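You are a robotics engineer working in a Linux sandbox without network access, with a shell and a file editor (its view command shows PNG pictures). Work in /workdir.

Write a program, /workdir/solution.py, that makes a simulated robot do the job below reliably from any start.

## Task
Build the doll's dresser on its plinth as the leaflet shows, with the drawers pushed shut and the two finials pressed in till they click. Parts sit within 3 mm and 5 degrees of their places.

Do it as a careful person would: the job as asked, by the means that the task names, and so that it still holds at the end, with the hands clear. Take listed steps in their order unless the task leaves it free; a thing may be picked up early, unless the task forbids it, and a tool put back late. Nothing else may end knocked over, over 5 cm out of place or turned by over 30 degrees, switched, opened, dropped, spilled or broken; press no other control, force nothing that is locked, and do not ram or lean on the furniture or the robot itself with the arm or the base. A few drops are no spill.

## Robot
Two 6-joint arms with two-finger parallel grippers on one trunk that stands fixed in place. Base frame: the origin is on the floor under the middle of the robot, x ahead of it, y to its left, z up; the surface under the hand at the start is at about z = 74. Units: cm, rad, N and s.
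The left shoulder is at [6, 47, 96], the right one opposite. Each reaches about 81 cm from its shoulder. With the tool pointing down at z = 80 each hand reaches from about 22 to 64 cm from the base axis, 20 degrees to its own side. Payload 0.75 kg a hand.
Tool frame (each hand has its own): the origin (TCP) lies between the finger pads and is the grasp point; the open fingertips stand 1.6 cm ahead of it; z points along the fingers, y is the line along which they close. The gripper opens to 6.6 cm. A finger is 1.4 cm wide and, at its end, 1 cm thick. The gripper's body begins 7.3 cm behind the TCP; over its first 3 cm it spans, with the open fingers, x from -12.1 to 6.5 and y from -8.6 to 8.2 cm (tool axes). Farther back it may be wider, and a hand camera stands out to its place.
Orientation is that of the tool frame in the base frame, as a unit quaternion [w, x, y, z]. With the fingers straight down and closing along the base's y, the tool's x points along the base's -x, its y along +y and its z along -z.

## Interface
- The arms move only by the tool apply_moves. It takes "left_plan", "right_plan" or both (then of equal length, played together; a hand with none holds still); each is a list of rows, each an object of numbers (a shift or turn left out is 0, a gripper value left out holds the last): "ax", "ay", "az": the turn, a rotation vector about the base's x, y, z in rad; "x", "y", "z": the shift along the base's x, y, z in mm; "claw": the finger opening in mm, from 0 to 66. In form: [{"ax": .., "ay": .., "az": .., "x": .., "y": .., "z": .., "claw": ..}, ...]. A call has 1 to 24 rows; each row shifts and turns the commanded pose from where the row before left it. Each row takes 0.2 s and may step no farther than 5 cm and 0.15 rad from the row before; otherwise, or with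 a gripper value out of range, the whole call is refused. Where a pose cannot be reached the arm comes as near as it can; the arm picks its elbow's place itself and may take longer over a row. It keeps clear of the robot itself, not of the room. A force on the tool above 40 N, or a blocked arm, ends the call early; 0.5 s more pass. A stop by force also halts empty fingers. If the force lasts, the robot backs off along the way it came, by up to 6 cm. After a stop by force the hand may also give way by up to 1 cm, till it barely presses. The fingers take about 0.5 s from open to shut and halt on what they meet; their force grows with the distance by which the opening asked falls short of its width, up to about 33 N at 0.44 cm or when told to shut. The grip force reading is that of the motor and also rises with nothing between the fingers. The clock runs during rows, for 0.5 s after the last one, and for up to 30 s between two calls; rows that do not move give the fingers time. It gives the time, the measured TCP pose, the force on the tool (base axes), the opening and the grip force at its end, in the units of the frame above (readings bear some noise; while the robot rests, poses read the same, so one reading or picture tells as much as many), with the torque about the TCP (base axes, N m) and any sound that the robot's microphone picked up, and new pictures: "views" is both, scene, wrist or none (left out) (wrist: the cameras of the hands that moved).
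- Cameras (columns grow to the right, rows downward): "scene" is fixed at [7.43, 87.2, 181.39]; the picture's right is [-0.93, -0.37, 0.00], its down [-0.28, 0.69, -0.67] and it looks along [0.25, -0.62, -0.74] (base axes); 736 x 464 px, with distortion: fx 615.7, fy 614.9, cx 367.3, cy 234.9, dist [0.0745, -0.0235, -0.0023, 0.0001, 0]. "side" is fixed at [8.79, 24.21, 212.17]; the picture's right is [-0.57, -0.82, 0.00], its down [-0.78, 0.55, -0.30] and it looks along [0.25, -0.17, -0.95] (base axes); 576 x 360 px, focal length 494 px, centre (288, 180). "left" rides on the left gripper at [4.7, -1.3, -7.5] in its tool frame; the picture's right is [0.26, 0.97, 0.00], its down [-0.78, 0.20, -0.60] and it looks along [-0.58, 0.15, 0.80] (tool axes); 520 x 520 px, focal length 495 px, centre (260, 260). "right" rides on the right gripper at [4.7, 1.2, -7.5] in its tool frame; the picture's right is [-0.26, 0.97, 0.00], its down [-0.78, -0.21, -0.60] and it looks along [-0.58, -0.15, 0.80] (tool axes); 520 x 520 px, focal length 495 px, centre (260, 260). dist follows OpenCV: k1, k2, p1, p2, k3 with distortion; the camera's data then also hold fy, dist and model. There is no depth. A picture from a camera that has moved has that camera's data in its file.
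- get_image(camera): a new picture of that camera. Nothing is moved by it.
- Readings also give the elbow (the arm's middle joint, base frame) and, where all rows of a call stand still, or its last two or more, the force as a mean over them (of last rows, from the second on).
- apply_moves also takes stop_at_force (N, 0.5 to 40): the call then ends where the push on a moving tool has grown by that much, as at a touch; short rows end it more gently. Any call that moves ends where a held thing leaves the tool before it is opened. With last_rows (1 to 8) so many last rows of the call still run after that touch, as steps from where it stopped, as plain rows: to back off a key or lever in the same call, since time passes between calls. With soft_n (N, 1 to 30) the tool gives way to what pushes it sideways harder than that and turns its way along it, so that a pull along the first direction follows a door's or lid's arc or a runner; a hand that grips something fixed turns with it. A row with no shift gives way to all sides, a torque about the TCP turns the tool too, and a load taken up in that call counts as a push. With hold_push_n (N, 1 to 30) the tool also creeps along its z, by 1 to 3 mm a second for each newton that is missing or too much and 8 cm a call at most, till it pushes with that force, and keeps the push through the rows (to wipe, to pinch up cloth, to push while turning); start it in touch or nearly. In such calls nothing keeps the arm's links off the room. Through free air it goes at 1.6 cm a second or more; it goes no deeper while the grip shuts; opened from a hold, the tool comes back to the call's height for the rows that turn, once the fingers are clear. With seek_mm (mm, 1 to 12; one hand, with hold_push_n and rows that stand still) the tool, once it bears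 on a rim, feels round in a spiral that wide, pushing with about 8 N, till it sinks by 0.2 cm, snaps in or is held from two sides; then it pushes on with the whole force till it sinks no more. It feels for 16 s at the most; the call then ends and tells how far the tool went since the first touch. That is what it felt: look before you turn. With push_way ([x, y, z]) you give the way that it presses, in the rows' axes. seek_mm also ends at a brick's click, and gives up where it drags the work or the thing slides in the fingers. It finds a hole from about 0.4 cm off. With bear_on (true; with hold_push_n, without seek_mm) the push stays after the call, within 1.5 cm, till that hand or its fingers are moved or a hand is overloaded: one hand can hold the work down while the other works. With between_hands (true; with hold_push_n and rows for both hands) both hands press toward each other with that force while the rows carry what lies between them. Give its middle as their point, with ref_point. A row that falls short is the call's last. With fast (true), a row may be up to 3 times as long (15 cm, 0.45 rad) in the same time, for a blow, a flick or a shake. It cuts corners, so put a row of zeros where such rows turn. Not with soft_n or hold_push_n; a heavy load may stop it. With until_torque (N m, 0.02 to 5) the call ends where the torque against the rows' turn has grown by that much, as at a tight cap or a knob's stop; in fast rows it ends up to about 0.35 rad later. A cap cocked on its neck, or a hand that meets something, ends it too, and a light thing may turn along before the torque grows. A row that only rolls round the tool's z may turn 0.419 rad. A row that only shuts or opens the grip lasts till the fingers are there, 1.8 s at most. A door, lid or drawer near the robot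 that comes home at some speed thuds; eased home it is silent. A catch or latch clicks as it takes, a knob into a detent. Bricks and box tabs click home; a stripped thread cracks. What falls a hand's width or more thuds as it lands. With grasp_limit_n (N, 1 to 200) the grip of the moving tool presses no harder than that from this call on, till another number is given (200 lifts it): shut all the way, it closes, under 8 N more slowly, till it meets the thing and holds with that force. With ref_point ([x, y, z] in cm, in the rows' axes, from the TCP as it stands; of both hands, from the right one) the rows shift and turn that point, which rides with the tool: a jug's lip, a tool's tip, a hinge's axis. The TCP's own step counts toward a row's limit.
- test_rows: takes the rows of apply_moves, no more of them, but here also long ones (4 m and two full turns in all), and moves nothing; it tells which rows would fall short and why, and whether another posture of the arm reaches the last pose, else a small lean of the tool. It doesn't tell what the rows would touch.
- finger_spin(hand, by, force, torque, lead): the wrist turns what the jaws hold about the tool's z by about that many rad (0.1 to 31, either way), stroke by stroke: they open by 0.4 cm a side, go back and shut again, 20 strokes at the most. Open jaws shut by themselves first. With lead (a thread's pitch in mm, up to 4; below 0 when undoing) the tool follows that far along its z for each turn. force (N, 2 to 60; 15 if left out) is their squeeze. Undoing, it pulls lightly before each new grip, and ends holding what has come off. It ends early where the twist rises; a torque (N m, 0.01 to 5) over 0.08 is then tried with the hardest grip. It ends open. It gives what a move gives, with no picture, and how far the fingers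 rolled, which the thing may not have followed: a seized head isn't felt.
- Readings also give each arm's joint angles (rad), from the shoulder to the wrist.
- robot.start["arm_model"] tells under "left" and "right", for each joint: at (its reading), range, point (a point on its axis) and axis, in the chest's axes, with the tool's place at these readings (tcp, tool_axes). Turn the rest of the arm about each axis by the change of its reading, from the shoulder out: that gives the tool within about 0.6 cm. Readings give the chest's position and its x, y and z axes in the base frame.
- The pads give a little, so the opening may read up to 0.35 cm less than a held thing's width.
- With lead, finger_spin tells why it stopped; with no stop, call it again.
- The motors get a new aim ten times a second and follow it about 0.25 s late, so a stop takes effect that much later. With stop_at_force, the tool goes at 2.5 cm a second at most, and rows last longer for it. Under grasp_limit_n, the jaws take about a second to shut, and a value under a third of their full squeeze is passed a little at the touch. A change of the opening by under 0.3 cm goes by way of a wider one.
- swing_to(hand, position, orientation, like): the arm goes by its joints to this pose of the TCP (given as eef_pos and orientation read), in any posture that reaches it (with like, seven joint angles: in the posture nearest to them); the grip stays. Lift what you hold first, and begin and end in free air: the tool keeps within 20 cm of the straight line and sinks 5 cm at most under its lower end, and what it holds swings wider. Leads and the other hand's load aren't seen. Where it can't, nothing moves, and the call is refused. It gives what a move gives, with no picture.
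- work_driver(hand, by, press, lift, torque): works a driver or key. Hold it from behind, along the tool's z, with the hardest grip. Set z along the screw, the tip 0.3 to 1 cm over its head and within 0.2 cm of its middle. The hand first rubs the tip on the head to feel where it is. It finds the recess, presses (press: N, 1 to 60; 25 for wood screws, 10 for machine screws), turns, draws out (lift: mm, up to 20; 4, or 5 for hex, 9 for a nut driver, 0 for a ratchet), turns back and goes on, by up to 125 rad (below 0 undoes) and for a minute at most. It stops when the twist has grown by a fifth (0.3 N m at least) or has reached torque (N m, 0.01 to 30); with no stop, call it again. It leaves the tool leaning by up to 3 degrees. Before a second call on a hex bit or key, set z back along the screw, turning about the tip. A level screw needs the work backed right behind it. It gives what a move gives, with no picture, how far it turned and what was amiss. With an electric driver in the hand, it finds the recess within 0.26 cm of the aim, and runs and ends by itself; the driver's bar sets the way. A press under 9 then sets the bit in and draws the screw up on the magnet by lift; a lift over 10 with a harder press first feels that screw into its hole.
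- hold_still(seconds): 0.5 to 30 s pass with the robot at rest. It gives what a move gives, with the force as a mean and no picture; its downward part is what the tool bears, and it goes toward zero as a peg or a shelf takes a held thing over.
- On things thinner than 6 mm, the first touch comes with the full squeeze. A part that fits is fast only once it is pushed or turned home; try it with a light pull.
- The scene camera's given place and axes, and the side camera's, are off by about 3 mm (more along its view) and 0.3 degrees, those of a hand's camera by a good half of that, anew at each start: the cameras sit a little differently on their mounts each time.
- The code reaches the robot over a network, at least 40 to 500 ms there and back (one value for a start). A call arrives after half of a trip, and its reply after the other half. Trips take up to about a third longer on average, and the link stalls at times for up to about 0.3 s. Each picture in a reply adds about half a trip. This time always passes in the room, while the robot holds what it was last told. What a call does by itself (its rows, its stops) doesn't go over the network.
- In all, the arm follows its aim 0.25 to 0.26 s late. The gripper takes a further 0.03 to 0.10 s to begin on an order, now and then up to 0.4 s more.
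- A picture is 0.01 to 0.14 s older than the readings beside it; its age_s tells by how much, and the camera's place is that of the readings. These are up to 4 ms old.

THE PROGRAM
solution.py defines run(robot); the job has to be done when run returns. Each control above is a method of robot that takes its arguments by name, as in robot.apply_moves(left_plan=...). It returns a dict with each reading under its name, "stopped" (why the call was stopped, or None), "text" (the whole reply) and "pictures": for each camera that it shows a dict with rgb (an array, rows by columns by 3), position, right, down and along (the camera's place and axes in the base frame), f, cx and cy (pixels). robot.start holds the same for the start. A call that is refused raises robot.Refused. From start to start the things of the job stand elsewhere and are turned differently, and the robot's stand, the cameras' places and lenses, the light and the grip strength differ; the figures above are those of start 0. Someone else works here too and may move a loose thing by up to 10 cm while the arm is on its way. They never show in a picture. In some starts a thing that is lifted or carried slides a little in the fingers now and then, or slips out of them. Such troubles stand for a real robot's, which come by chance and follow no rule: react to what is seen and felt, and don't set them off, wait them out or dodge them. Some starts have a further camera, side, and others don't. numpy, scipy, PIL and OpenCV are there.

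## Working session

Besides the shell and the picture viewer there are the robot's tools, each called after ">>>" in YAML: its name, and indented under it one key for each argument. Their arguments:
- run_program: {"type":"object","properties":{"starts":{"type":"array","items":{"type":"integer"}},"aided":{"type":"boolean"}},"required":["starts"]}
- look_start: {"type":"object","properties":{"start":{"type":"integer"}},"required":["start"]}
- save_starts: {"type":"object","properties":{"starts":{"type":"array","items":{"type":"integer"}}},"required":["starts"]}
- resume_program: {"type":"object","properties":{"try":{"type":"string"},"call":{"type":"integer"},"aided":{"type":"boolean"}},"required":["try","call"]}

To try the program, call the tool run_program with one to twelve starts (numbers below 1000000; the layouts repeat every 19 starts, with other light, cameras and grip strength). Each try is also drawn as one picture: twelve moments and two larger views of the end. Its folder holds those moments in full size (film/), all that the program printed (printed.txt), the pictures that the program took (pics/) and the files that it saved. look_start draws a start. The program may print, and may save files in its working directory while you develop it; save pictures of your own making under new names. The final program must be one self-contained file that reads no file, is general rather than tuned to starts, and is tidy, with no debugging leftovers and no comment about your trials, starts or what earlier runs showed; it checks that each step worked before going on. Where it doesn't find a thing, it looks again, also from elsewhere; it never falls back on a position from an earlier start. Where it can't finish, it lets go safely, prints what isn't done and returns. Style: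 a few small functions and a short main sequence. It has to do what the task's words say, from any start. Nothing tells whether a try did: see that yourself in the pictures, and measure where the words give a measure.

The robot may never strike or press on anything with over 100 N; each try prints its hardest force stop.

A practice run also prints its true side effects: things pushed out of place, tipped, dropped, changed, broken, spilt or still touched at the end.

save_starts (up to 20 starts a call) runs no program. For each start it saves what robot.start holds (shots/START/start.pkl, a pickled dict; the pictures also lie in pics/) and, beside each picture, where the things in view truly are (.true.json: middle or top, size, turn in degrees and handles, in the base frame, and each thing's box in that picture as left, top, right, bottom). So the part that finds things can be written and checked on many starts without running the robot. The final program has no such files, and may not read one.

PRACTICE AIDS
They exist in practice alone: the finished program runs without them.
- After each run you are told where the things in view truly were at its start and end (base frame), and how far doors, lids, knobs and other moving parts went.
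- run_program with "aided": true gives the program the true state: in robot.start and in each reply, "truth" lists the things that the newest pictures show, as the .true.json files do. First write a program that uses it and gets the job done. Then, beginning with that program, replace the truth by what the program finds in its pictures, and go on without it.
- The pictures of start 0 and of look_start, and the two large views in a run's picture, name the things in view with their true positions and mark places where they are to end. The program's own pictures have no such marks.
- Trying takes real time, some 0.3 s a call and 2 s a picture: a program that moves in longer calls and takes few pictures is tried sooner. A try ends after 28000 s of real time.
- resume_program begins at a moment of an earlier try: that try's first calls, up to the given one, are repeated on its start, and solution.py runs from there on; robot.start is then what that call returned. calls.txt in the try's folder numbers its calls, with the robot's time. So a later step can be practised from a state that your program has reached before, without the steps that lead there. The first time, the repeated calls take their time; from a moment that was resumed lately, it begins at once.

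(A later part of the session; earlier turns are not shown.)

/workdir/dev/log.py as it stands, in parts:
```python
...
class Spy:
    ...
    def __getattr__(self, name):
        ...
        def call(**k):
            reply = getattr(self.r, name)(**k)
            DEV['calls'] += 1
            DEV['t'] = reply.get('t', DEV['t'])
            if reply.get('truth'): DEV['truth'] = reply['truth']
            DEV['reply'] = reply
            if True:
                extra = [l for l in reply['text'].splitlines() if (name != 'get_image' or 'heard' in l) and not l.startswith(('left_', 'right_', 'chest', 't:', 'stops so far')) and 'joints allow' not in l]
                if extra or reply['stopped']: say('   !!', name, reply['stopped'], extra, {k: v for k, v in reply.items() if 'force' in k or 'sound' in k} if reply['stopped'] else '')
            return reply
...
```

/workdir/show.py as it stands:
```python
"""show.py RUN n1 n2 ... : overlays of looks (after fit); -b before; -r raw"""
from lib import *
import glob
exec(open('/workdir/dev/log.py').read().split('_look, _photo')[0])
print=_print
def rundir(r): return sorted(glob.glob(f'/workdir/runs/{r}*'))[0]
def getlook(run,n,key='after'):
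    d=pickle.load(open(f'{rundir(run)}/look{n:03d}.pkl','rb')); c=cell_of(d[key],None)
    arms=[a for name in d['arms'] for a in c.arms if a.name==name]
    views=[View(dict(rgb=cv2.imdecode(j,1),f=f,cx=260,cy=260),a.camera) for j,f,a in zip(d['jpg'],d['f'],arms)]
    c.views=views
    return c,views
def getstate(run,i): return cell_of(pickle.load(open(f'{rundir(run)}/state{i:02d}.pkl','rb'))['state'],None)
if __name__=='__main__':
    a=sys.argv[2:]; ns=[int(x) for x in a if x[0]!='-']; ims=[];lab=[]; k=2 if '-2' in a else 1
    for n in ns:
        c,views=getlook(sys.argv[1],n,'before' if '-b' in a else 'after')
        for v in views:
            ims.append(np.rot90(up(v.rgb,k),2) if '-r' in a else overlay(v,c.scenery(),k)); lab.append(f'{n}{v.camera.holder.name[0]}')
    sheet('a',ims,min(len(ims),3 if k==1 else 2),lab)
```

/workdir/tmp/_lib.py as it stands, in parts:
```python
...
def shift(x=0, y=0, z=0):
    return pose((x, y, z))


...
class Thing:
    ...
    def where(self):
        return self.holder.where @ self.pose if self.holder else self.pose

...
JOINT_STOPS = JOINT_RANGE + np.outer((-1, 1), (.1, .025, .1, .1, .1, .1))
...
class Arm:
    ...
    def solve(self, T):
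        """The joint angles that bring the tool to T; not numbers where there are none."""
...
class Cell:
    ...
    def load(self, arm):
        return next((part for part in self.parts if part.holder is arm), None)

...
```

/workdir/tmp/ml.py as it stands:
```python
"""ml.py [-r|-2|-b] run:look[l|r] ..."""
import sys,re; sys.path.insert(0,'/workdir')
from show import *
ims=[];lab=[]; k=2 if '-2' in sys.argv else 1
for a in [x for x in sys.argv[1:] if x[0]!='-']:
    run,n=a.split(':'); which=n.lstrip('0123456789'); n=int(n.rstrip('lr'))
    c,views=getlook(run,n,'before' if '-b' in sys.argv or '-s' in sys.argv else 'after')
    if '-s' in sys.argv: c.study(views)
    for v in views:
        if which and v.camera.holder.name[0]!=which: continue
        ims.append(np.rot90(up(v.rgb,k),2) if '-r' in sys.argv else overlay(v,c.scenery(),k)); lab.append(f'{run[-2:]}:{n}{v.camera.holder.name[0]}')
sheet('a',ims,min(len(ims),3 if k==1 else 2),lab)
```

```bash
cd /workdir && cat > f.sh <<'E'
#!/bin/bash
# f.sh RUN fromcall tocall [width] : compact log between calls
awk -v a=$2 -v b=$3 '{n=substr($1,2)+0} n>=a&&n<=b' runs/$1*/log.txt | grep -v "joints allow" | sed -E 's/ +/ /g; s/changed [^t]*//; s/plate shelf/ps/g; s/rack side/rs/g; s/drawer shelf/ds/g; s/cupboard side/cs/g; s/^\[([0-9]+) [0-9]+s\]/\1/; s/true-est/T/; s/ F \[.*open/ o/; s/; the commanded.*//' | cut -c1-${4:-130}
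E
chmod +x f.sh; grep -n "PRINT\|STEP [6-9]" runs/019_start47/log.txt | cut -c1-120; grep -n "PRINT\|STEP [6-9]\|!!" runs/019_start43/log.txt | cut -c1-220
```

```text
320:[191 384s] === STEP 6 red drawer
392:[237 497s] === STEP 7 red drawer
448:[270 561s] === STEP 8 blue drawer
508:[307 652s] === STEP 9 blue drawer
543:[327 710s] PRINT Trying again: the right arm cannot go straight there.
560:[336 733s] PRINT Trying again: the right arm was held up.
700:[396 979s] PRINT Trying again: no worktop is to be seen.
827:[447 1193s] PRINT Trying again: no worktop is to be seen.
834:[451 1205s] PRINT Not done: worktop, back panel, blue drawer, rack side, rack side, plate shelf, plate shelf, cornic
3:[3 6s]    !! apply_moves None ["left joints allow a turn about the tool's z of: [2.793, -3.142]"] 
7:[6 16s]    !! apply_moves None ["right joints allow a turn about the tool's z of: [3.142, -2.793]"] 
11:[8 21s]    !! apply_moves None ["left joints allow a turn about the tool's z of: [3.142, -2.793]"] 
15:[10 29s]    !! apply_moves None ["left joints allow a turn about the tool's z of: [5.061, -0.873]"] 
18:[12 33s]    !! apply_moves None ["left joints allow a turn about the tool's z of: [5.061, -0.873]"] 
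20:[13 35s]    !! apply_moves None ["left joints allow a turn about the tool's z of: [5.236, -0.873]"] 
22:[14 37s]    !! apply_moves None ["left joints allow a turn about the tool's z of: [5.236, -0.873]"] 
23:[15 40s]    !! apply_moves None ["left joints allow a turn about the tool's z of: [5.061, -1.047]"] 
26:[16 44s]    !! apply_moves None ["right joints allow a turn about the tool's z of: [2.618, -3.316]"] 
27:[17 49s]    !! apply_moves None ["left joints allow a turn about the tool's z of: [4.363, -1.571]"] 
28:[18 54s]    !! apply_moves None ["left joints allow a turn about the tool's z of: [4.363, -1.571]"] 
32:[21 58s]    !! apply_moves None ["left joints allow a turn about the tool's z of: [4.363, -1.571]"] 
34:[22 60s]    !! apply_moves None ["left joints allow a turn about the tool's z of: [4.363, -1.571]"] 
36:[23 63s]    !! apply_moves None ["left joints allow a turn about the tool's z of: [4.363, -1.571]"] 
38:[24 65s]    !! apply_moves None ["left joints allow a turn about the tool's z of: [4.363, -1.571]"] 
40:[25 67s]    !! apply_moves None ["left joints allow a turn about the tool's z of: [4.363, -1.571]"] 
44:[28 70s]    !! apply_moves None ["left joints allow a turn about the tool's z of: [4.363, -1.571]"] 
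47:[29 72s]    !! apply_moves None ["left joints allow a turn about the tool's z of: [4.363, -1.571]"] 
48:[30 74s]    !! apply_moves None ["left joints allow a turn about the tool's z of: [4.363, -1.571]"] 
50:[31 76s]    !! apply_moves None ["left joints allow a turn about the tool's z of: [4.363, -1.571]"] 
57:[34 83s]    !! apply_moves None ["left joints allow a turn about the tool's z of: [4.363, -1.571]"] 
58:[35 88s]    !! apply_moves None ["left joints allow a turn about the tool's z of: [4.189, -1.745]"] 
61:[37 92s]    !! apply_moves None ["left joints allow a turn about the tool's z of: [4.363, -1.745]"] 
63:[38 94s]    !! apply_moves None ["left joints allow a turn about the tool's z of: [4.363, -1.745]"] 
65:[39 96s]    !! apply_moves None ["left joints allow a turn about the tool's z of: [4.363, -1.745]"] 
66:[40 99s]    !! apply_moves None ["left joints allow a turn about the tool's z of: [4.189, -1.745]"] 
69:[41 104s]    !! apply_moves None ["right joints allow a turn about the tool's z of: [2.094, -3.84]"] 
70:[42 109s]    !! apply_moves None ["left joints allow a turn about the tool's z of: [4.014, -2.094]"] 
71:[43 113s]    !! apply_moves None ["left joints allow a turn about the tool's z of: [4.014, -2.094]"] 
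75:[46 118s]    !! apply_moves None ["left joints allow a turn about the tool's z of: [4.014, -1.92]"] 
77:[47 120s]    !! apply_moves None ["left joints allow a turn about the tool's z of: [4.014, -1.92]"] 
79:[48 122s]    !! apply_moves None ["left joints allow a turn about the tool's z of: [4.014, -1.92]"] 
81:[49 124s]    !! apply_moves None ["left joints allow a turn about the tool's z of: [4.014, -1.92]"] 
85:[52 128s]    !! apply_moves None ["left joints allow a turn about the tool's z of: [4.014, -1.92]"] 
88:[53 130s]    !! apply_moves None ["left joints allow a turn about the tool's z of: [4.014, -1.92]"] 
89:[54 132s]    !! apply_moves None ["left joints allow a turn about the tool's z of: [4.014, -1.92]"] 
91:[55 134s]    !! apply_moves None ["left joints allow a turn about the tool's z of: [4.014, -1.92]"] 
98:[58 140s]    !! apply_moves None ["left joints allow a turn about the tool's z of: [3.84, -2.094]"] 
101:[60 144s]    !! apply_moves None ["left joints allow a turn about the tool's z of: [3.84, -2.094]"] 
103:[61 146s]    !! apply_moves None ["left joints allow a turn about the tool's z of: [3.84, -2.094]"] 
105:[62 148s]    !! apply_moves None ["left joints allow a turn about the tool's z of: [3.84, -2.094]"] 
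106:[63 152s]    !! apply_moves None ["left joints allow a turn about the tool's z of: [3.84, -2.094]"] 
109:[64 154s]    !! apply_moves None ["right joints allow a turn about the tool's z of: [2.094, -3.84]"] 
110:[65 159s]    !! apply_moves None ["left joints allow a turn about the tool's z of: [3.84, -2.269]"] 
114:[68 163s]    !! apply_moves None ["left joints allow a turn about the tool's z of: [3.84, -2.094]"] 
116:[69 165s]    !! apply_moves None ["left joints allow a turn about the tool's z of: [3.84, -2.094]"] 
118:[70 167s]    !! apply_moves None ["left joints allow a turn about the tool's z of: [3.84, -2.094]"] 
120:[71 170s]    !! apply_moves None ["left joints allow a turn about the tool's z of: [3.84, -2.094]"] 
122:[72 172s]    !! apply_moves None ["left joints allow a turn about the tool's z of: [3.84, -2.269]"] 
126:[75 175s]    !! apply_moves None ["left joints allow a turn about the tool's z of: [3.84, -2.094]"] 
130:[78 179s]    !! apply_moves None ["left joints allow a turn about the tool's z of: [3.84, -2.094]"] 
133:[79 180s]    !! apply_moves None ["left joints allow a turn about the tool's z of: [3.84, -2.094]"] 
134:[80 183s]    !! apply_moves None ["left joints allow a turn about the tool's z of: [3.84, -2.094]"] 
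136:[81 185s]    !! apply_moves None ["left joints allow a turn about the tool's z of: [3.84, -2.094]"] 
143:[84 195s]    !! apply_moves None ["right joints allow a turn about the tool's z of: [2.618, -3.316]"] 
144:[85 198s]    !! apply_moves None ["left joints allow a turn about the tool's z of: [3.665, -2.269]"] 
147:[87 202s]    !! apply_moves None ["left joints allow a turn about the tool's z of: [3.665, -2.269]"] 
149:[88 204s]    !! apply_moves None ["left joints allow a turn about the tool's z of: [3.665, -2.269]"] 
151:[89 206s]    !! apply_moves None ["left joints allow a turn about the tool's z of: [3.665, -2.269]"] 
152:[90 210s]    !! apply_moves None ["left joints allow a turn about the tool's z of: [3.665, -2.269]"] 
155:[91 213s]    !! apply_moves None ["left joints allow a turn about the tool's z of: [3.665, -2.269]"] 
158:[93 216s]    !! apply_moves None ["left joints allow a turn about the tool's z of: [3.665, -2.443]"] 
160:[94 218s]    !! apply_moves None ["left joints allow a turn about the tool's z of: [3.665, -2.443]"] 
163:[95 220s]    !! apply_moves None ["left joints allow a turn about the tool's z of: [3.665, -2.443]"] 
164:[96 222s]    !! apply_moves None ["left joints allow a turn about the tool's z of: [3.665, -2.443]"] 
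166:[97 224s]    !! apply_moves None ["left joints allow a turn about the tool's z of: [3.665, -2.443]"] 
169:[98 230s]    !! apply_moves None ["right joints allow a turn about the tool's z of: [4.363, -1.745]"] 
172:[100 234s]    !! apply_moves None ["right joints allow a turn about the tool's z of: [4.363, -1.745]"] 
174:[101 236s]    !! apply_moves None ["right joints allow a turn about the tool's z of: [4.363, -1.745]"] 
176:[102 238s]    !! apply_moves None ["right joints allow a turn about the tool's z of: [4.363, -1.745]"] 
177:[103 241s]    !! apply_moves None ["right joints allow a turn about the tool's z of: [4.363, -1.745]"] 
180:[104 246s]    !! apply_moves None ["left joints allow a turn about the tool's z of: [3.665, -2.269]"] 
181:[105 251s]    !! apply_moves None ["right joints allow a turn about the tool's z of: [4.014, -2.094]"] 
182:[106 254s]    !! apply_moves None ["right joints allow a turn about the tool's z of: [3.84, -2.094]"] 
186:[109 259s]    !! apply_moves None ["right joints allow a turn about the tool's z of: [3.84, -2.094]"] 
188:[110 261s]    !! apply_moves None ["right joints allow a turn about the tool's z of: [3.84, -2.094]"] 
193:[113 266s]    !! apply_moves None ["right joints allow a turn about the tool's z of: [3.84, -2.094]"] 
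195:[114 269s]    !! apply_moves None ["right joints allow a turn about the tool's z of: [3.84, -2.094]"] 
197:[115 271s]    !! apply_moves None ["right joints allow a turn about the tool's z of: [3.84, -2.094]"] 
201:[118 274s]    !! apply_moves None ["right joints allow a turn about the tool's z of: [3.84, -2.094]"] 
204:[119 276s]    !! apply_moves None ["right joints allow a turn about the tool's z of: [3.84, -2.094]"] 
205:[120 278s]    !! apply_moves None ["right joints allow a turn about the tool's z of: [3.84, -2.094]"] 
207:[121 280s]    !! apply_moves None ["right joints allow a turn about the tool's z of: [3.84, -2.094]"] 
213:[124 285s]    !! apply_moves None ["right joints allow a turn about the tool's z of: [3.491, -2.618]"] 
214:[125 291s]    !! apply_moves None ["left joints allow a turn about the tool's z of: [5.411, -0.698]"] 
217:[128 295s]    !! apply_moves None ["left joints allow a turn about the tool's z of: [5.236, -0.698]"] 
219:[129 298s]    !! apply_moves None ["left joints allow a turn about the tool's z of: [5.236, -0.698]"] 
221:[130 300s]    !! apply_moves None ["left joints allow a turn about the tool's z of: [5.236, -0.698]"] 
223:[131 302s]    !! apply_moves None ["left joints allow a turn about the tool's z of: [5.411, -0.698]"] 
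229:[134 308s]    !! apply_moves None ["right joints allow a turn about the tool's z of: [4.712, -1.222]"] 
232:[136 312s]    !! apply_moves None ["right joints allow a turn about the tool's z of: [4.712, -1.222]"] 
234:[137 314s]    !! apply_moves None ["right joints allow a turn about the tool's z of: [4.712, -1.222]"] 
236:[138 316s]    !! apply_moves None ["right joints allow a turn about the tool's z of: [4.712, -1.222]"] 
238:[139 318s]    !! apply_moves None ["right joints allow a turn about the tool's z of: [4.712, -1.396]"] 
239:[140 321s]    !! apply_moves None ["right joints allow a turn about the tool's z of: [4.538, -1.396]"] 
242:[141 326s]    !! apply_moves None ["left joints allow a turn about the tool's z of: [4.189, -1.92]"] 
243:[142 329s]    !! apply_moves None ["left joints allow a turn about the tool's z of: [3.316, -2.793]"] 
244:[143 335s]    !! apply_moves None ["right joints allow a turn about the tool's z of: [4.014, -1.92]"] 
248:[146 338s]    !! apply_moves None ["right joints allow a turn about the tool's z of: [4.014, -1.92]"] 
250:[147 340s]    !! apply_moves None ["right joints allow a turn about the tool's z of: [4.014, -1.92]"] 
254:[150 343s]    !! apply_moves None ["right joints allow a turn about the tool's z of: [4.189, -1.92]"] 
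257:[151 345s]    !! apply_moves None ["right joints allow a turn about the tool's z of: [4.014, -1.92]"] 
258:[152 347s]    !! apply_moves None ["right joints allow a turn about the tool's z of: [4.189, -1.92]"] 
260:[153 349s]    !! apply_moves None ["right joints allow a turn about the tool's z of: [4.189, -1.92]"] 
267:[156 357s]    !! apply_moves None ["left joints allow a turn about the tool's z of: [3.665, -2.269]"] 
268:[157 361s]    !! apply_moves None ["left joints allow a turn about the tool's z of: [4.363, -1.571]"] 
269:[158 366s]    !! apply_moves None ["left joints allow a turn about the tool's z of: [4.363, -1.571]"] 
272:[160 369s]    !! apply_moves None ["left joints allow a turn about the tool's z of: [4.363, -1.571]"] 
274:[161 372s]    !! apply_moves None ["left joints allow a turn about the tool's z of: [4.363, -1.571]"] 
276:[162 373s]    !! apply_moves None ["left joints allow a turn about the tool's z of: [4.363, -1.571]"] 
277:[163 377s]    !! apply_moves None ["left joints allow a turn about the tool's z of: [4.538, -1.571]"] 
280:[164 381s]    !! apply_moves None ["right joints allow a turn about the tool's z of: [4.189, -1.745]"] 
281:[165 384s]    !! apply_moves None ["right joints allow a turn about the tool's z of: [4.189, -1.745]"] 
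282:[166 387s]    !! apply_moves None ["left joints allow a turn about the tool's z of: [5.061, -1.047]"] 
283:[167 391s]    !! apply_moves None ["left joints allow a turn about the tool's z of: [5.061, -0.873]"] 
287:[170 394s]    !! apply_moves None ["left joints allow a turn about the tool's z of: [5.061, -0.873]"] 
289:[171 396s]    !! apply_moves None ["left joints allow a turn about the tool's z of: [5.061, -0.873]"] 
294:[174 401s]    !! apply_moves None ["left joints allow a turn about the tool's z of: [5.061, -1.047]"] 
296:[175 403s]    !! apply_moves None ["left joints allow a turn about the tool's z of: [5.061, -1.047]"] 
300:[178 406s]    !! apply_moves None ["left joints allow a turn about the tool's z of: [5.061, -1.047]"] 
305:[181 411s]    !! apply_moves None ["left joints allow a turn about the tool's z of: [4.887, -1.047]"] 
307:[182 413s]    !! apply_moves None ["left joints allow a turn about the tool's z of: [4.887, -1.047]"] 
311:[185 416s]    !! apply_moves None ["left joints allow a turn about the tool's z of: [4.887, -1.047]"] 
315:[188 419s]    !! apply_moves None ["left joints allow a turn about the tool's z of: [4.887, -1.047]"] 
318:[189 421s]    !! apply_moves None ["left joints allow a turn about the tool's z of: [4.887, -1.047]"] 
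319:[190 423s]    !! apply_moves None ["left joints allow a turn about the tool's z of: [4.887, -1.047]"] 
321:[191 425s]    !! apply_moves None ["left joints allow a turn about the tool's z of: [4.887, -1.047]"] 
326:[193 425s] === STEP 6 red drawer
328:[194 437s]    !! apply_moves None ["left joints allow a turn about the tool's z of: [3.316, -2.618]"] 
329:[195 441s]    !! apply_moves None ["right joints allow a turn about the tool's z of: [2.793, -3.142]"] 
330:[196 444s]    !! apply_moves None ["right joints allow a turn about the tool's z of: [2.618, -3.491]"] 
333:[198 448s]    !! apply_moves None ["right joints allow a turn about the tool's z of: [2.618, -3.491]"] 
335:[199 450s]    !! apply_moves None ["right joints allow a turn about the tool's z of: [2.618, -3.491]"] 
337:[200 452s]    !! apply_moves None ["right joints allow a turn about the tool's z of: [2.618, -3.491]"] 
338:[201 456s]    !! apply_moves None ["right joints allow a turn about the tool's z of: [2.618, -3.491]"] 
341:[202 461s]    !! apply_moves None ["right joints allow a turn about the tool's z of: [2.443, -3.491]"] 
344:[204 464s]    !! apply_moves None ["right joints allow a turn about the tool's z of: [2.443, -3.491]"] 
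346:[205 466s]    !! apply_moves None ["right joints allow a turn about the tool's z of: [2.443, -3.491]"] 
< truncated lines 148-364 >
...0:[497 1219s]    !! apply_moves None ["left joints allow a turn about the tool's z of: [0.698, -5.236]"] 
842:[498 1221s]    !! apply_moves None ["left joints allow a turn about the tool's z of: [0.698, -5.236]"] 
848:[501 1226s]    !! apply_moves None ["left joints allow a turn about the tool's z of: [0.698, -5.236]"] 
854:[504 1230s]    !! apply_moves None ["left joints allow a turn about the tool's z of: [0.698, -5.236]"] 
855:[505 1233s]    !! apply_moves None ["left joints allow a turn about the tool's z of: [0.698, -5.236]"] 
857:[506 1235s]    !! apply_moves None ["left joints allow a turn about the tool's z of: [0.698, -5.236]"] 
863:[509 1240s]    !! apply_moves None ["right joints allow a turn about the tool's z of: [3.665, -2.269]"] 
864:[510 1243s]    !! apply_moves None ["left joints allow a turn about the tool's z of: [0.698, -5.236]"] 
867:[513 1248s]    !! apply_moves None ["left joints allow a turn about the tool's z of: [0.698, -5.236]"] 
869:[514 1250s]    !! apply_moves None ["left joints allow a turn about the tool's z of: [0.698, -5.236]"] 
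871:[515 1252s]    !! apply_moves None ["left joints allow a turn about the tool's z of: [0.698, -5.236]"] 
873:[516 1254s]    !! apply_moves None ["left joints allow a turn about the tool's z of: [0.698, -5.236]"] 
879:[519 1262s]    !! apply_moves None ["left joints allow a turn about the tool's z of: [0.698, -5.236]"] 
880:[520 1266s]    !! apply_moves None ["left joints allow a turn about the tool's z of: [1.222, -4.712]"] 
881:[521 1270s]    !! apply_moves None ["left joints allow a turn about the tool's z of: [1.571, -4.363]"] 
884:[523 1274s]    !! apply_moves None ["left joints allow a turn about the tool's z of: [1.571, -4.363]"] 
886:[524 1276s]    !! apply_moves None ["left joints allow a turn about the tool's z of: [1.571, -4.363]"] 
888:[525 1278s]    !! apply_moves None ["left joints allow a turn about the tool's z of: [1.571, -4.363]"] 
889:[526 1281s]    !! apply_moves None ["left joints allow a turn about the tool's z of: [1.571, -4.363]"] 
892:[527 1287s]    !! apply_moves None ["right joints allow a turn about the tool's z of: [2.618, -3.316]"] 
893:[528 1294s]    !! apply_moves None ["left joints allow a turn about the tool's z of: [2.618, -3.316]"] 
894:[529 1298s]    !! apply_moves None ["left joints allow a turn about the tool's z of: [3.491, -2.443]"] 
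895:[530 1302s]    !! apply_moves None ["left joints allow a turn about the tool's z of: [4.189, -1.745]"] 
899:[532 1308s]    !! apply_moves None ["right joints allow a turn about the tool's z of: [3.665, -2.269]"] 
902:[535 1313s]    !! apply_moves None ["right joints allow a turn about the tool's z of: [3.665, -2.269]"] 
904:[536 1315s]    !! apply_moves None ["right joints allow a turn about the tool's z of: [3.665, -2.269]"] 
906:[537 1317s]    !! apply_moves None ["right joints allow a turn about the tool's z of: [3.665, -2.269]"] 
907:[538 1319s]    !! apply_moves None ["left joints allow a turn about the tool's z of: [4.189, -1.745]"] 
908:[539 1321s]    !! apply_moves None ["left joints allow a turn about the tool's z of: [4.189, -1.745]"] 
910:[540 1323s]    !! apply_moves None ["left joints allow a turn about the tool's z of: [4.189, -1.745]"] 
913:[541 1328s]    !! apply_moves None ["left joints allow a turn about the tool's z of: [2.967, -2.967]"] 
915:[542 1338s]    !! apply_moves None ["left joints allow a turn about the tool's z of: [3.316, -2.618]"] 
916:[543 1346s]    !! apply_moves None ["right joints allow a turn about the tool's z of: [3.491, -2.443]"] 
917:[544 1351s]    !! apply_moves None ["right joints allow a turn about the tool's z of: [4.014, -1.92]"] 
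918:[545 1356s]    !! apply_moves None ["right joints allow a turn about the tool's z of: [4.712, -1.222]"] 
919:[546 1361s]    !! apply_moves None ["right joints allow a turn about the tool's z of: [5.236, -0.698]"] 
920:[547 1366s]    !! apply_moves None ["right joints allow a turn about the tool's z of: [5.061, -1.047]"] 
921:[548 1370s]    !! apply_moves None ["left joints allow a turn about the tool's z of: [3.316, -2.618]"] 
925:[551 1374s]    !! apply_moves None ["right joints allow a turn about the tool's z of: [5.061, -1.047]"] 
927:[552 1376s]    !! apply_moves None ["right joints allow a turn about the tool's z of: [5.061, -1.047]"] 
929:[553 1378s]    !! apply_moves None ["right joints allow a turn about the tool's z of: [5.061, -1.047]"] 
931:[554 1380s]    !! apply_moves None ["right joints allow a turn about the tool's z of: [5.061, -1.047]"] 
936:[557 1384s]    !! apply_moves None ["right joints allow a turn about the tool's z of: [5.061, -1.047]"] 
938:[558 1386s]    !! apply_moves None ["right joints allow a turn about the tool's z of: [5.061, -1.047]"] 
940:[559 1388s]    !! apply_moves None ["right joints allow a turn about the tool's z of: [5.061, -1.047]"] 
947:[562 1394s]    !! apply_moves None ["right joints allow a turn about the tool's z of: [5.061, -1.047]"] 
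952:[565 1399s]    !! apply_moves None ["right joints allow a turn about the tool's z of: [5.061, -1.047]"] 
954:[566 1402s]    !! apply_moves None ["right joints allow a turn about the tool's z of: [5.061, -1.047]"] 
956:[567 1403s]    !! apply_moves None ["right joints allow a turn about the tool's z of: [5.061, -1.047]"] 
962:[570 1408s]    !! apply_moves None ["right joints allow a turn about the tool's z of: [5.061, -1.047]"] 
967:[573 1413s]    !! apply_moves None ["right joints allow a turn about the tool's z of: [5.061, -1.047]"] 
969:[574 1415s]    !! apply_moves None ["right joints allow a turn about the tool's z of: [5.061, -1.047]"] 
971:[575 1417s]    !! apply_moves None ["right joints allow a turn about the tool's z of: [5.061, -1.047]"] 
975:[578 1421s]    !! apply_moves None ["right joints allow a turn about the tool's z of: [5.061, -1.047]"] 
981:[581 1425s]    !! apply_moves None ["right joints allow a turn about the tool's z of: [5.061, -1.047]"] 
982:[582 1427s]    !! apply_moves None ["right joints allow a turn about the tool's z of: [4.887, -1.047]"] 
984:[583 1429s]    !! apply_moves None ["right joints allow a turn about the tool's z of: [4.887, -1.047]"] 
991:[586 1433s]    !! apply_moves None ["left joints allow a turn about the tool's z of: [3.316, -2.618]"] 
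992:[587 1437s]    !! apply_moves None ["right joints allow a turn about the tool's z of: [4.712, -1.222]"] 
996:[590 1441s]    !! apply_moves None ["right joints allow a turn about the tool's z of: [4.887, -1.222]"] 
998:[591 1444s]    !! apply_moves None ["right joints allow a turn about the tool's z of: [4.887, -1.222]"] 
1000:[592 1446s]    !! apply_moves None ["right joints allow a turn about the tool's z of: [4.887, -1.222]"] 
1002:[593 1448s]    !! apply_moves None ["right joints allow a turn about the tool's z of: [4.887, -1.222]"] 
1004:[594 1450s]    !! apply_moves None ["right joints allow a turn about the tool's z of: [4.712, -1.222]"] 
1011:[597 1460s]    !! apply_moves None ["right joints allow a turn about the tool's z of: [4.363, -1.571]"] 
1012:[598 1465s]    !! apply_moves None ["right joints allow a turn about the tool's z of: [4.014, -1.92]"] 
1013:[599 1470s]    !! apply_moves None ["right joints allow a turn about the tool's z of: [2.793, -3.142]"] 
1014:[600 1475s]    !! apply_moves None ["right joints allow a turn about the tool's z of: [2.094, -3.84]"] 
1017:[602 1478s]    !! apply_moves None ["right joints allow a turn about the tool's z of: [2.094, -3.84]"] 
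1019:[603 1480s]    !! apply_moves None ["right joints allow a turn about the tool's z of: [2.094, -3.84]"] 
1021:[604 1482s]    !! apply_moves None ["right joints allow a turn about the tool's z of: [2.094, -3.84]"] 
1023:[605 1484s]    !! apply_moves None ["right joints allow a turn about the tool's z of: [2.269, -3.84]"] 
1024:[606 1487s]    !! apply_moves None ["right joints allow a turn about the tool's z of: [2.094, -3.84]"] 
1027:[607 1490s]    !! apply_moves None ["left joints allow a turn about the tool's z of: [3.316, -2.618]"] 
1028:[608 1494s]    !! apply_moves None ["right joints allow a turn about the tool's z of: [1.745, -4.189]"] 
1029:[609 1497s]    !! apply_moves None ["right joints allow a turn about the tool's z of: [0.873, -5.061]"] 
1034:[612 1501s]    !! apply_moves None ["right joints allow a turn about the tool's z of: [0.873, -5.061]"] 
1036:[613 1503s]    !! apply_moves None ["right joints allow a turn about the tool's z of: [0.873, -5.061]"] 
1038:[614 1505s]    !! apply_moves None ["right joints allow a turn about the tool's z of: [0.873, -5.061]"] 
1044:[617 1508s]    !! apply_moves None ["right joints allow a turn about the tool's z of: [0.873, -5.061]"] 
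1047:[618 1510s]    !! apply_moves None ["right joints allow a turn about the tool's z of: [1.047, -5.061]"] 
1048:[619 1512s]    !! apply_moves None ["right joints allow a turn about the tool's z of: [1.047, -5.061]"] 
1050:[620 1514s]    !! apply_moves None ["right joints allow a turn about the tool's z of: [1.047, -4.887]"] 
1060:[623 1518s]    !! apply_moves None ["left joints allow a turn about the tool's z of: [3.142, -2.793]"] 
1061:[624 1523s]    !! apply_moves None ["right joints allow a turn about the tool's z of: [1.571, -4.538]"] 
1062:[625 1528s]    !! apply_moves None ["right joints allow a turn about the tool's z of: [2.443, -3.665]"] 
1067:[628 1542s]    !! apply_moves None ["right joints allow a turn about the tool's z of: [4.712, -1.222]"] 
1070:[630 1546s]    !! apply_moves None ["right joints allow a turn about the tool's z of: [4.712, -1.222]"] 
1072:[631 1548s]    !! apply_moves None ["right joints allow a turn about the tool's z of: [4.712, -1.222]"] 
1074:[632 1550s]    !! apply_moves None ["right joints allow a turn about the tool's z of: [4.887, -1.222]"] 
1076:[633 1552s]    !! apply_moves None ["right joints allow a turn about the tool's z of: [4.887, -1.222]"] 
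1077:[634 1556s]    !! apply_moves None ["right joints allow a turn about the tool's z of: [4.712, -1.222]"] 
1080:[635 1559s]    !! apply_moves None ["left joints allow a turn about the tool's z of: [2.618, -3.316]"] 
1081:[636 1563s]    !! apply_moves None ["right joints allow a turn about the tool's z of: [4.014, -1.92]"] 
1082:[637 1567s]    !! apply_moves None ["right joints allow a turn about the tool's z of: [3.84, -2.269]"] 
1088:[640 1576s]    !! apply_moves None ["right joints allow a turn about the tool's z of: [3.665, -2.269]"] 
1090:[641 1578s]    !! apply_moves None ["right joints allow a turn about the tool's z of: [3.665, -2.269]"] 
1096:[644 1586s]    !! apply_moves None ["right joints allow a turn about the tool's z of: [3.84, -2.269]"] 
1098:[645 1588s]    !! apply_moves None ["right joints allow a turn about the tool's z of: [3.84, -2.269]", 'heard: snap'] 
1101:[646 1590s]    !! apply_moves None ["right joints allow a turn about the tool's z of: [3.84, -2.269]"] 
1102:[647 1592s]    !! apply_moves None ["right joints allow a turn about the tool's z of: [3.84, -2.269]"] 
1104:[648 1594s]    !! apply_moves None ["right joints allow a turn about the tool's z of: [3.84, -2.269]"] 
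1112:[651 1604s]    !! apply_moves None ["right joints allow a turn about the tool's z of: [2.793, -3.142]"] 
1113:[652 1610s]    !! apply_moves None ["right joints allow a turn about the tool's z of: [1.92, -4.014]"] 
1116:[654 1613s]    !! apply_moves None ["right joints allow a turn about the tool's z of: [1.92, -4.014]"] 
1118:[655 1615s]    !! apply_moves None ["right joints allow a turn about the tool's z of: [1.92, -4.014]"] 
1120:[656 1618s]    !! apply_moves None ["right joints allow a turn about the tool's z of: [1.92, -4.014]"] 
1122:[657 1619s]    !! apply_moves None ["right joints allow a turn about the tool's z of: [1.92, -4.014]"] 
1123:[658 1623s]    !! apply_moves None ["right joints allow a turn about the tool's z of: [1.92, -4.014]"] 
1126:[659 1627s]    !! apply_moves None ["left joints allow a turn about the tool's z of: [2.793, -3.316]"] 
1127:[660 1632s]    !! apply_moves None ["right joints allow a turn about the tool's z of: [0.873, -5.061]"] 
1128:[661 1636s]    !! apply_moves None ["right joints allow a turn about the tool's z of: [0.698, -5.236]"] 
1133:[664 1641s]    !! apply_moves None ["right joints allow a turn about the tool's z of: [0.873, -5.236]"] 
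1135:[665 1643s]    !! apply_moves None ["right joints allow a turn about the tool's z of: [0.873, -5.236]"] 
1137:[666 1646s]    !! apply_moves None ["right joints allow a turn about the tool's z of: [0.873, -5.236]"] 
1139:[667 1647s]    !! apply_moves None ["right joints allow a turn about the tool's z of: [0.873, -5.236]"] 
1144:[670 1650s]    !! apply_moves None ["right joints allow a turn about the tool's z of: [0.873, -5.061]"] 
1146:[671 1652s]    !! apply_moves None ["right joints allow a turn about the tool's z of: [0.873, -5.061]", 'heard: snap'] 
1149:[672 1654s]    !! apply_moves None ["right joints allow a turn about the tool's z of: [0.873, -5.061]"] 
1150:[673 1656s]    !! apply_moves None ["right joints allow a turn about the tool's z of: [0.873, -5.061]"] 
1152:[674 1658s]    !! apply_moves None ["right joints allow a turn about the tool's z of: [0.873, -5.061]"] 
1160:[677 1664s]    !! apply_moves None ["left joints allow a turn about the tool's z of: [2.967, -2.967]"] 
1161:[678 1667s]    !! apply_moves None ["left joints allow a turn about the tool's z of: [3.491, -2.443]"] 
1162:[679 1671s]    !! apply_moves None ["right joints allow a turn about the tool's z of: [2.269, -3.84]"] 
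1163:[680 1675s]    !! apply_moves None ["right joints allow a turn about the tool's z of: [3.142, -2.793]"] 
1172:[685 1685s]    !! apply_moves None ["right joints allow a turn about the tool's z of: [4.189, -1.745]"] 
1173:[686 1689s]    !! apply_moves None ["left joints allow a turn about the tool's z of: [3.142, -2.793]"] 
1177:[689 1693s]    !! apply_moves None ["left joints allow a turn about the tool's z of: [3.142, -2.793]"] 
1179:[690 1695s]    !! apply_moves None ["left joints allow a turn about the tool's z of: [3.142, -2.793]"] 
1181:[691 1697s]    !! apply_moves None ["left joints allow a turn about the tool's z of: [3.142, -2.793]"] 
1183:[692 1699s]    !! apply_moves None ["left joints allow a turn about the tool's z of: [3.142, -2.793]"] 
1190:[695 1704s]    !! apply_moves None ["left joints allow a turn about the tool's z of: [3.316, -2.618]"] 
1191:[696 1708s]    !! apply_moves None ["right joints allow a turn about the tool's z of: [3.142, -2.793]"] 
1196:[699 1715s]    !! apply_moves None ["left joints allow a turn about the tool's z of: [3.316, -2.618]"] 
1197:[700 1719s]    !! apply_moves None ["left joints allow a turn about the tool's z of: [3.316, -2.618]"] 
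1198:[701 1723s]    !! apply_moves None ["right joints allow a turn about the tool's z of: [2.618, -3.316]"] 
1199:[701 1723s] PRINT The dresser is built.
```

```bash
cd /workdir && sed -i -E '/joints allow.*heard/ s/\[.*(heard[^]]*)\]/\1/; /joints allow/{/None \["[a-z]* joints allow[^"]*"\] *$/d}' runs/019*/log.txt; ./f.sh 019_start47 307 340 150 | head -64
```

```text
307 look56 l +0.7 +0.2 -0.5|+0.1 +0.0 -0.0 r -0.3 -0.1 -0.2|-0.1 -0.0 +0.0 all 1157/1318
307 blue drawer 96/126 togo 0.06 off -0.1 -0.9 +0.0|+0.1 +0.2 -0.0 T +0.6 -0.1 -0.5 yaw 0 tilt 0
307 === STEP 9 blue drawer
307 take blue drawer at [-17.37 -30.69 1.51] right w5.5 at [-1.2 0. 0.5] z[ 0.5 0. -0.87] cam[-0.9 0. -0.5]
309 look57 r +1.1 -1.5 +0.5|-0.3 -0.0 -0.3 all 440/507
309 blue drawer 228/275 at [-17.49 -30.83 1.51] [-0.2 0.1 -0.1] T -0.1 +0.3 -0.1 yaw 0 tilt 0
310 r move +6.5 -0.5 -17.9 miss -1.3 -0.2 -1.2|-0.2 +0.4 +0.3 o 6.47/0.0 
311 r move +1.3 +0.2 +1.2 miss +0.2 -0.4 -0.2|+0.1 +0.0 +0.0 o 6.47/0.1 
312 r move +7.3 +0.3 -12.8 miss -1.1 -1.3 -0.4|+0.1 +0.0 -0.1 o 6.47/0.1 
314 r move +0.0 +0.0 +35.5 miss -0.3 -0.6 -0.7|-0.2 +0.1 +0.1 o 5.42/33.1 
314 fit_in blue drawer to [-0.95 3.1 6.75]
321 look58 l +1.8 +0.2 +1.9|-0.3 -0.4 -0.1 r -0.2 +1.1 -1.2|-0.0 -0.3 +0.1 all 927/1074
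321 blue drawer 254/341 togo 5.54 off -55.4 +1.2 +0.2|-0.3 -0.4 +0.2 T -1.1 -0.2 +0.3 yaw 1 tilt 0
321 pass_gate 4.55
322 r move +6.4 -1.8 +0.8 miss -0.1 +0.2 -0.2|-0.2 +0.2 -0.0 o 5.42/32.4 
323 r move +8.6 -0.2 +0.2 miss -0.3 +1.0 -0.5|-0.2 +0.3 -0.0 o 5.42/32.8 
325 look59 l -0.1 +0.1 -0.7|-0.0 +0.0 +0.0 r +0.3 -0.2 -0.0|-0.0 +0.1 +0.0 all 1033/1108
325 blue drawer 233/262 togo 4.10 off -40.8 +0.4 +0.4|-0.0 -0.3 +0.4 T -0.7 -0.4 +1.1 yaw 0 tilt 0
326 r move +24.3 -0.2 +0.1 miss +0.7 +0.7 -0.9|-0.1 -0.1 -0.1 o 5.42/33.2 
326 let_go 
327 MISHAP in let_go the right arm cannot go straight there
327 MISHAP in fit_in the right arm cannot go straight there
327 PRINT Trying again: the right arm cannot go straight there.
327 recover 
328 seat 
330 look60 l +0.0 -0.1 -0.0|-0.0 +0.0 -0.0 r -1.0 -0.5 +0.2|+0.0 +0.1 +0.0 all 1082/1231
330 blue drawer 271/296 togo 1.69 off -16.8 +0.7 -0.4|+0.2 -0.8 +0.1 T +0.3 -0.7 -0.1 yaw 0 tilt 0
330 press blue drawer 0.0
334 look61 l +0.3 -0.0 +0.7|-0.0 -0.1 +0.1 r +2.1 +1.3 -1.2|-0.0 -0.1 +0.1 all 307/687 MISSED plinth 18/58 MISSED back panel 0/39 MISSED cs 6/37 MISSE
334 blue drawer 2/95 togo 1.67 off -16.6 -0.2 -0.3|-0.1 -0.7 +0.1 T -42.9 +7.2 -11.2 yaw 40 tilt 58
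334 mate cs [-0.35 6.2 4.9 ] 6/37 off +0.1 +2.0 -0.0|-0.2 +0.0 +0.2 T -0.6 -1.0 +0.0 yaw 0 tilt 2
335 r move +17.5 -2.2 +1.8 miss -1.0 +0.8 +0.3|-0.3 -0.2 +0.3 o 5.41/33.0 
336 MISHAP in press the right arm was held up
336 MISHAP in seat the right arm was held up
336 PRINT Trying again: the right arm was held up.
336 recover 
340 r move -11.0 -2.6 +4.1 miss -0.1 -1.0 +0.1|+0.2 +0.1 -0.1 o 6.41/0.0 
```

```bash
cd /workdir && python3 - <<'E'
from show import *
for n in (58,59,60):
    c,v=getlook('019_start47',n); a=c.arms[1]; print(a.angles,a.error)
JOINT_STOPS[0]-=1; JOINT_STOPS[1]+=1
for z in (0,.3,.6,1.2,2,3.5): print(z,a.solve(a.where@shift(z=-z)))
print(c.arms[1].robot, load(0)['arm_model']['right'] if 0 else '')
E
grep -n "STEP [78] \|PRINT\|!!" runs/019_start43/log.txt | cut -c1-250
```

```text
[ 1.14  1.    0.75 -0.51  1.2   1.28] [ 0.    0.    0.   -0.02  0.01  0.07 -0.1  -0.19 -0.28]
[ 1.11  1.05  0.66 -0.49  1.23  1.22] [ 0.    0.    0.   -0.01  0.01  0.06 -0.09 -0.18 -0.28]
[ 1.07  1.24  0.22 -0.45  1.43  1.09] [ 0.    0.   -0.   -0.01  0.01  0.06 -0.16 -0.25 -0.28]
0 [ 1.07  1.24  0.22 -0.45  1.43  1.09]
0.3 [ 1.07  1.21  0.27 -0.45  1.41  1.1 ]
0.6 [ 1.08  1.19  0.3  -0.45  1.4   1.11]
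1.2 [ 1.08  1.17  0.34 -0.46  1.39  1.12]
2 [ 1.09  1.14  0.37 -0.46  1.39  1.13]
3.5 [ 1.1   1.09  0.42 -0.46  1.4   1.14]
None 
245:[244 567s] === STEP 7 red drawer
254:[250 586s] PRINT Trying again: the fingers do not get round the red drawer.
266:[261 609s]    !! apply_moves stopped in row 7 (left hand): the force on the tool passed its limit at 40 N (the readings are from after the stop); the commanded pose is now the measured one ["left joints allow a turn about the tool's z of: [4.887,
268:[261 609s] PRINT Trying again: the left arm stopped: stopped in row 7 (left hand): the force on the tool passed its limit at 40 N (the readings are from after the stop); the commanded pose is now the measured one.
280:[276 648s]    !! apply_moves stopped in row 7 (left hand): the force on the tool passed its limit at 40 N (the readings are from after the stop); the commanded pose is now the measured one ["left joints allow a turn about the tool's z of: [4.887,
282:[276 648s] PRINT Trying again: the left arm stopped: stopped in row 7 (left hand): the force on the tool passed its limit at 40 N (the readings are from after the stop); the commanded pose is now the measured one.
334:[334 786s] === STEP 8 blue drawer
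720:[701 1723s] PRINT The dresser is built.
```

```bash
cd /workdir && ./f.sh 019_start43 244 300 170 | head -60; python3 tmp/ml.py 019_start43:42 019_start43:43 019_start43:44 019_start43:45
```

```text
244 look45 l +0.3 -0.2 +0.1|-0.0 -0.1 -0.0 r +0.1 -0.2 +0.1|-0.1 -0.0 +0.0 all 855/927
244 red drawer 25/30 togo 0.07 off -0.1 +0.6 +0.2|+0.2 +0.6 -0.2 T +0.6 +0.4 -0.5 yaw 0 tilt 0
244 === STEP 7 red drawer
244 take red drawer at [-5.75 28.33 1.52] left w5.5 at [-0.7 0. 0.5] z[ 0.5 0. -0.87] cam[-0.9 0. -0.5]
246 look46 l +0.6 +1.1 +0.8|+0.3 -0.0 +0.1 all 464/511
246 red drawer 259/299 at [-5.82 28.29 1.52] [-0.1 0.2 20. ] T +0.2 +0.1 -0.2 yaw 20 tilt 0
247 l move +6.5 +2.0 -19.9 miss +1.8 -1.3 +0.6|-0.0 +0.0 -0.2 o 6.5/0.1 
248 l move -1.8 +1.3 -0.6 miss +2.2 -0.7 +3.3|+0.2 -0.3 -0.2 o 6.5/0.2 
249 l move -2.2 +0.7 -3.3 miss -1.5 +1.3 -1.2|-0.1 +0.5 +0.1 o 6.5/0.1 
250 l move +8.5 +1.2 -11.8 miss +4.7 -0.5 +5.2|+0.2 -0.5 -0.7 o 6.5/0.1 
250 MISHAP in take the fingers do not get round the red drawer
250 PRINT Trying again: the fingers do not get round the red drawer.
250 recover 
252 l move -5.6 -2.0 +10.4 miss -0.1 -0.6 -1.2|+0.1 +0.1 +0.1 o 6.5/0.0 
253 l move -10.8 -3.9 +19.9 miss +1.6 -0.5 +0.1|-0.1 +0.1 +0.1 o 6.5/0.1 
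253 take red drawer at [-5.82 28.29 1.52] left w5.5 at [-0.7 0. 0.5] z[ 0.5 0. -0.87] cam[-0.9 0. -0.5]
255 look47 l +0.3 -0.2 +0.3|-0.0 +0.0 +0.0 all 456/499
255 red drawer 259/293 at [-5.79 28.3 1.52] [ 0. 0.3 20. ] T -0.1 -0.0 -0.2 yaw 20 tilt 0
256 l move +9.1 +2.4 -17.5 miss +6.2 -2.4 +8.8|+0.4 -1.3 -0.9 o 6.5/0.1 
257 l move -6.2 +2.4 -8.8 miss +3.9 -2.6 +8.4|-0.1 -0.8 -0.9 o 6.5/0.0 
258 l move -3.9 +2.6 -8.4 miss +5.3 -2.7 +8.5|+0.1 -1.0 -1.0 o 6.5/0.0 
259 l move -5.3 +2.7 -8.5 miss +5.4 -2.6 +8.6|+0.2 -1.3 -1.5 o 6.5/0.1 
260 l move -5.4 +2.6 -8.6 miss +5.4 -2.0 +8.1|+0.0 -0.9 -0.3 o 6.5/0.1 
261 MISHAP in take the left arm stopped: stopped in row 7 (left hand): the force on the tool passed its limit at 40 N (the readings are from after the stop)
261 PRINT Trying again: the left arm stopped: stopped in row 7 (left hand): the force on the tool passed its limit at 40 N (the readings are from after the stop)
261 recover 
264 l move -6.1 -1.8 +10.2 miss -6.0 +0.1 -10.6|-0.5 +1.4 +0.9 o 6.5/0.1 
265 l move -11.2 -3.5 +19.8 miss -3.5 +0.1 -8.5|-0.2 +0.9 +0.9 o 6.5/0.1 
268 take red drawer at [-5.79 28.3 1.52] left w5.5 at [-0.7 0. 0.5] z[ 0.5 0. -0.87] cam[-0.9 0. -0.5]
270 look48 l -0.0 -0.0 +0.1|-0.0 +0.1 +0.1 all 464/505
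270 red drawer 257/291 at [-5.78 28.29 1.52] [ 0.1 0.4 20.2] T -0.2 +0.1 -0.2 yaw 20 tilt 0
271 l move +10.5 +4.7 -14.1 miss +7.9 -3.9 +9.7|+0.2 -1.4 -1.1 o 6.5/0.0 
272 l move -7.9 +3.9 -9.7 miss +7.7 -3.5 +9.1|+0.0 -1.1 -0.7 o 6.5/0.1 
273 l move -7.7 +3.5 -9.1 miss +7.6 -4.0 +9.5|+0.1 -1.5 -1.1 o 6.5/0.0 
274 l move -7.6 +4.0 -9.5 miss +5.7 -3.4 +9.2|+0.0 -1.1 -0.7 o 6.5/0.1 
275 l move -5.7 +3.4 -9.2 miss +5.5 -4.4 +9.2|-0.4 -1.2 -1.1 o 6.5/0.2 
276 MISHAP in take the left arm stopped: stopped in row 7 (left hand): the force on the tool passed its limit at 40 N (the readings are from after the stop)
276 PRINT Trying again: the left arm stopped: stopped in row 7 (left hand): the force on the tool passed its limit at 40 N (the readings are from after the stop)
276 recover 
279 l move -6.1 -1.8 +10.2 miss -4.1 +0.6 -8.9|-0.6 +0.8 +0.8 o 6.5/0.0 
280 l move -11.3 -3.4 +19.7 miss -4.7 +1.4 -10.2|-0.6 +1.3 +1.0 o 6.5/0.2 
282 take red drawer at [-5.78 28.29 1.52] left w5.5 at [0.6 0. 0.5] z[-0.21 0. -0.98] cam[ 1. 0. -0.2]
285 look49 l +0.9 +0.2 -0.0|+0.2 -0.2 +0.2 all 515/578
285 red drawer 266/299 at [-5.9 28.27 1.54] [-0. 1.2 20.2] T +1.0 +0.3 -0.4 yaw 20 tilt 0
286 l move -4.7 -1.0 -15.5 miss +0.2 -0.1 -2.2|+0.1 -0.0 +0.6 o 6.5/0.1 
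287 l move -3.4 -1.0 -12.4 miss -0.7 -0.4 -1.3|+0.0 -0.0 +0.5 o 6.5/0.1 
289 l move +0.0 -0.0 +35.4 miss -0.3 +0.7 -2.0|+0.2 +0.1 +0.4 o 5.4/26.1 
289 lay_down [-11. 2. 1.53] [[0.9, -0.5, 0.0], [0.5, 0.9, 0.0], [0.0, 0.0, 1.0]]
292 look50 l -0.5 +0.2 -1.6|+0.2 +0.1 -0.2 all 483/636
292 red drawer 290/419 at [-11.22 2.1 4.65] [ 0.4 0.1 30. ] T +1.2 +1.0 +0.5 yaw 30 tilt 1
293 l move +2.1 -0.9 -26.2 miss +0.3 -0.3 -2.3|+0.0 -0.0 +0.1 o 5.4/26.4 
294 l move -0.3 +0.3 -4.2 miss -0.2 -0.2 +0.8|-0.1 -0.0 +0.3 o 5.4/25.8 
294 let_go 
296 l move +2.3 +1.2 +11.7 miss +0.6 +0.2 -2.4|+0.2 -0.1 +0.1 o 6.49/0.0 
297 l move +4.3 +2.2 +22.5 miss -0.7 -0.8 -2.1|+0.5 +0.2 +0.1 o 6.49/0.0 
297 take red drawer at [-11.01 1.98 1.53] left w5.5 at [-1.2 0. -0.3] z[ 0.31 0. -0.95] cam[1. 0. 0.3]
299 look51 l +0.2 +0.5 -0.2|+0.4 +0.1 -0.2 all 361/406
299 red drawer 183/193 at [-10.84 2.04 1.53] [ 0. -0.1 30.2] T +0.4 +0.6 -0.3 yaw 30 tilt 0
300 l move +7.9 +3.7 -14.3 miss +0.4 +1.0 -0.9|-0.0 +0.0 -0.0 o 6.49/0.1 
```

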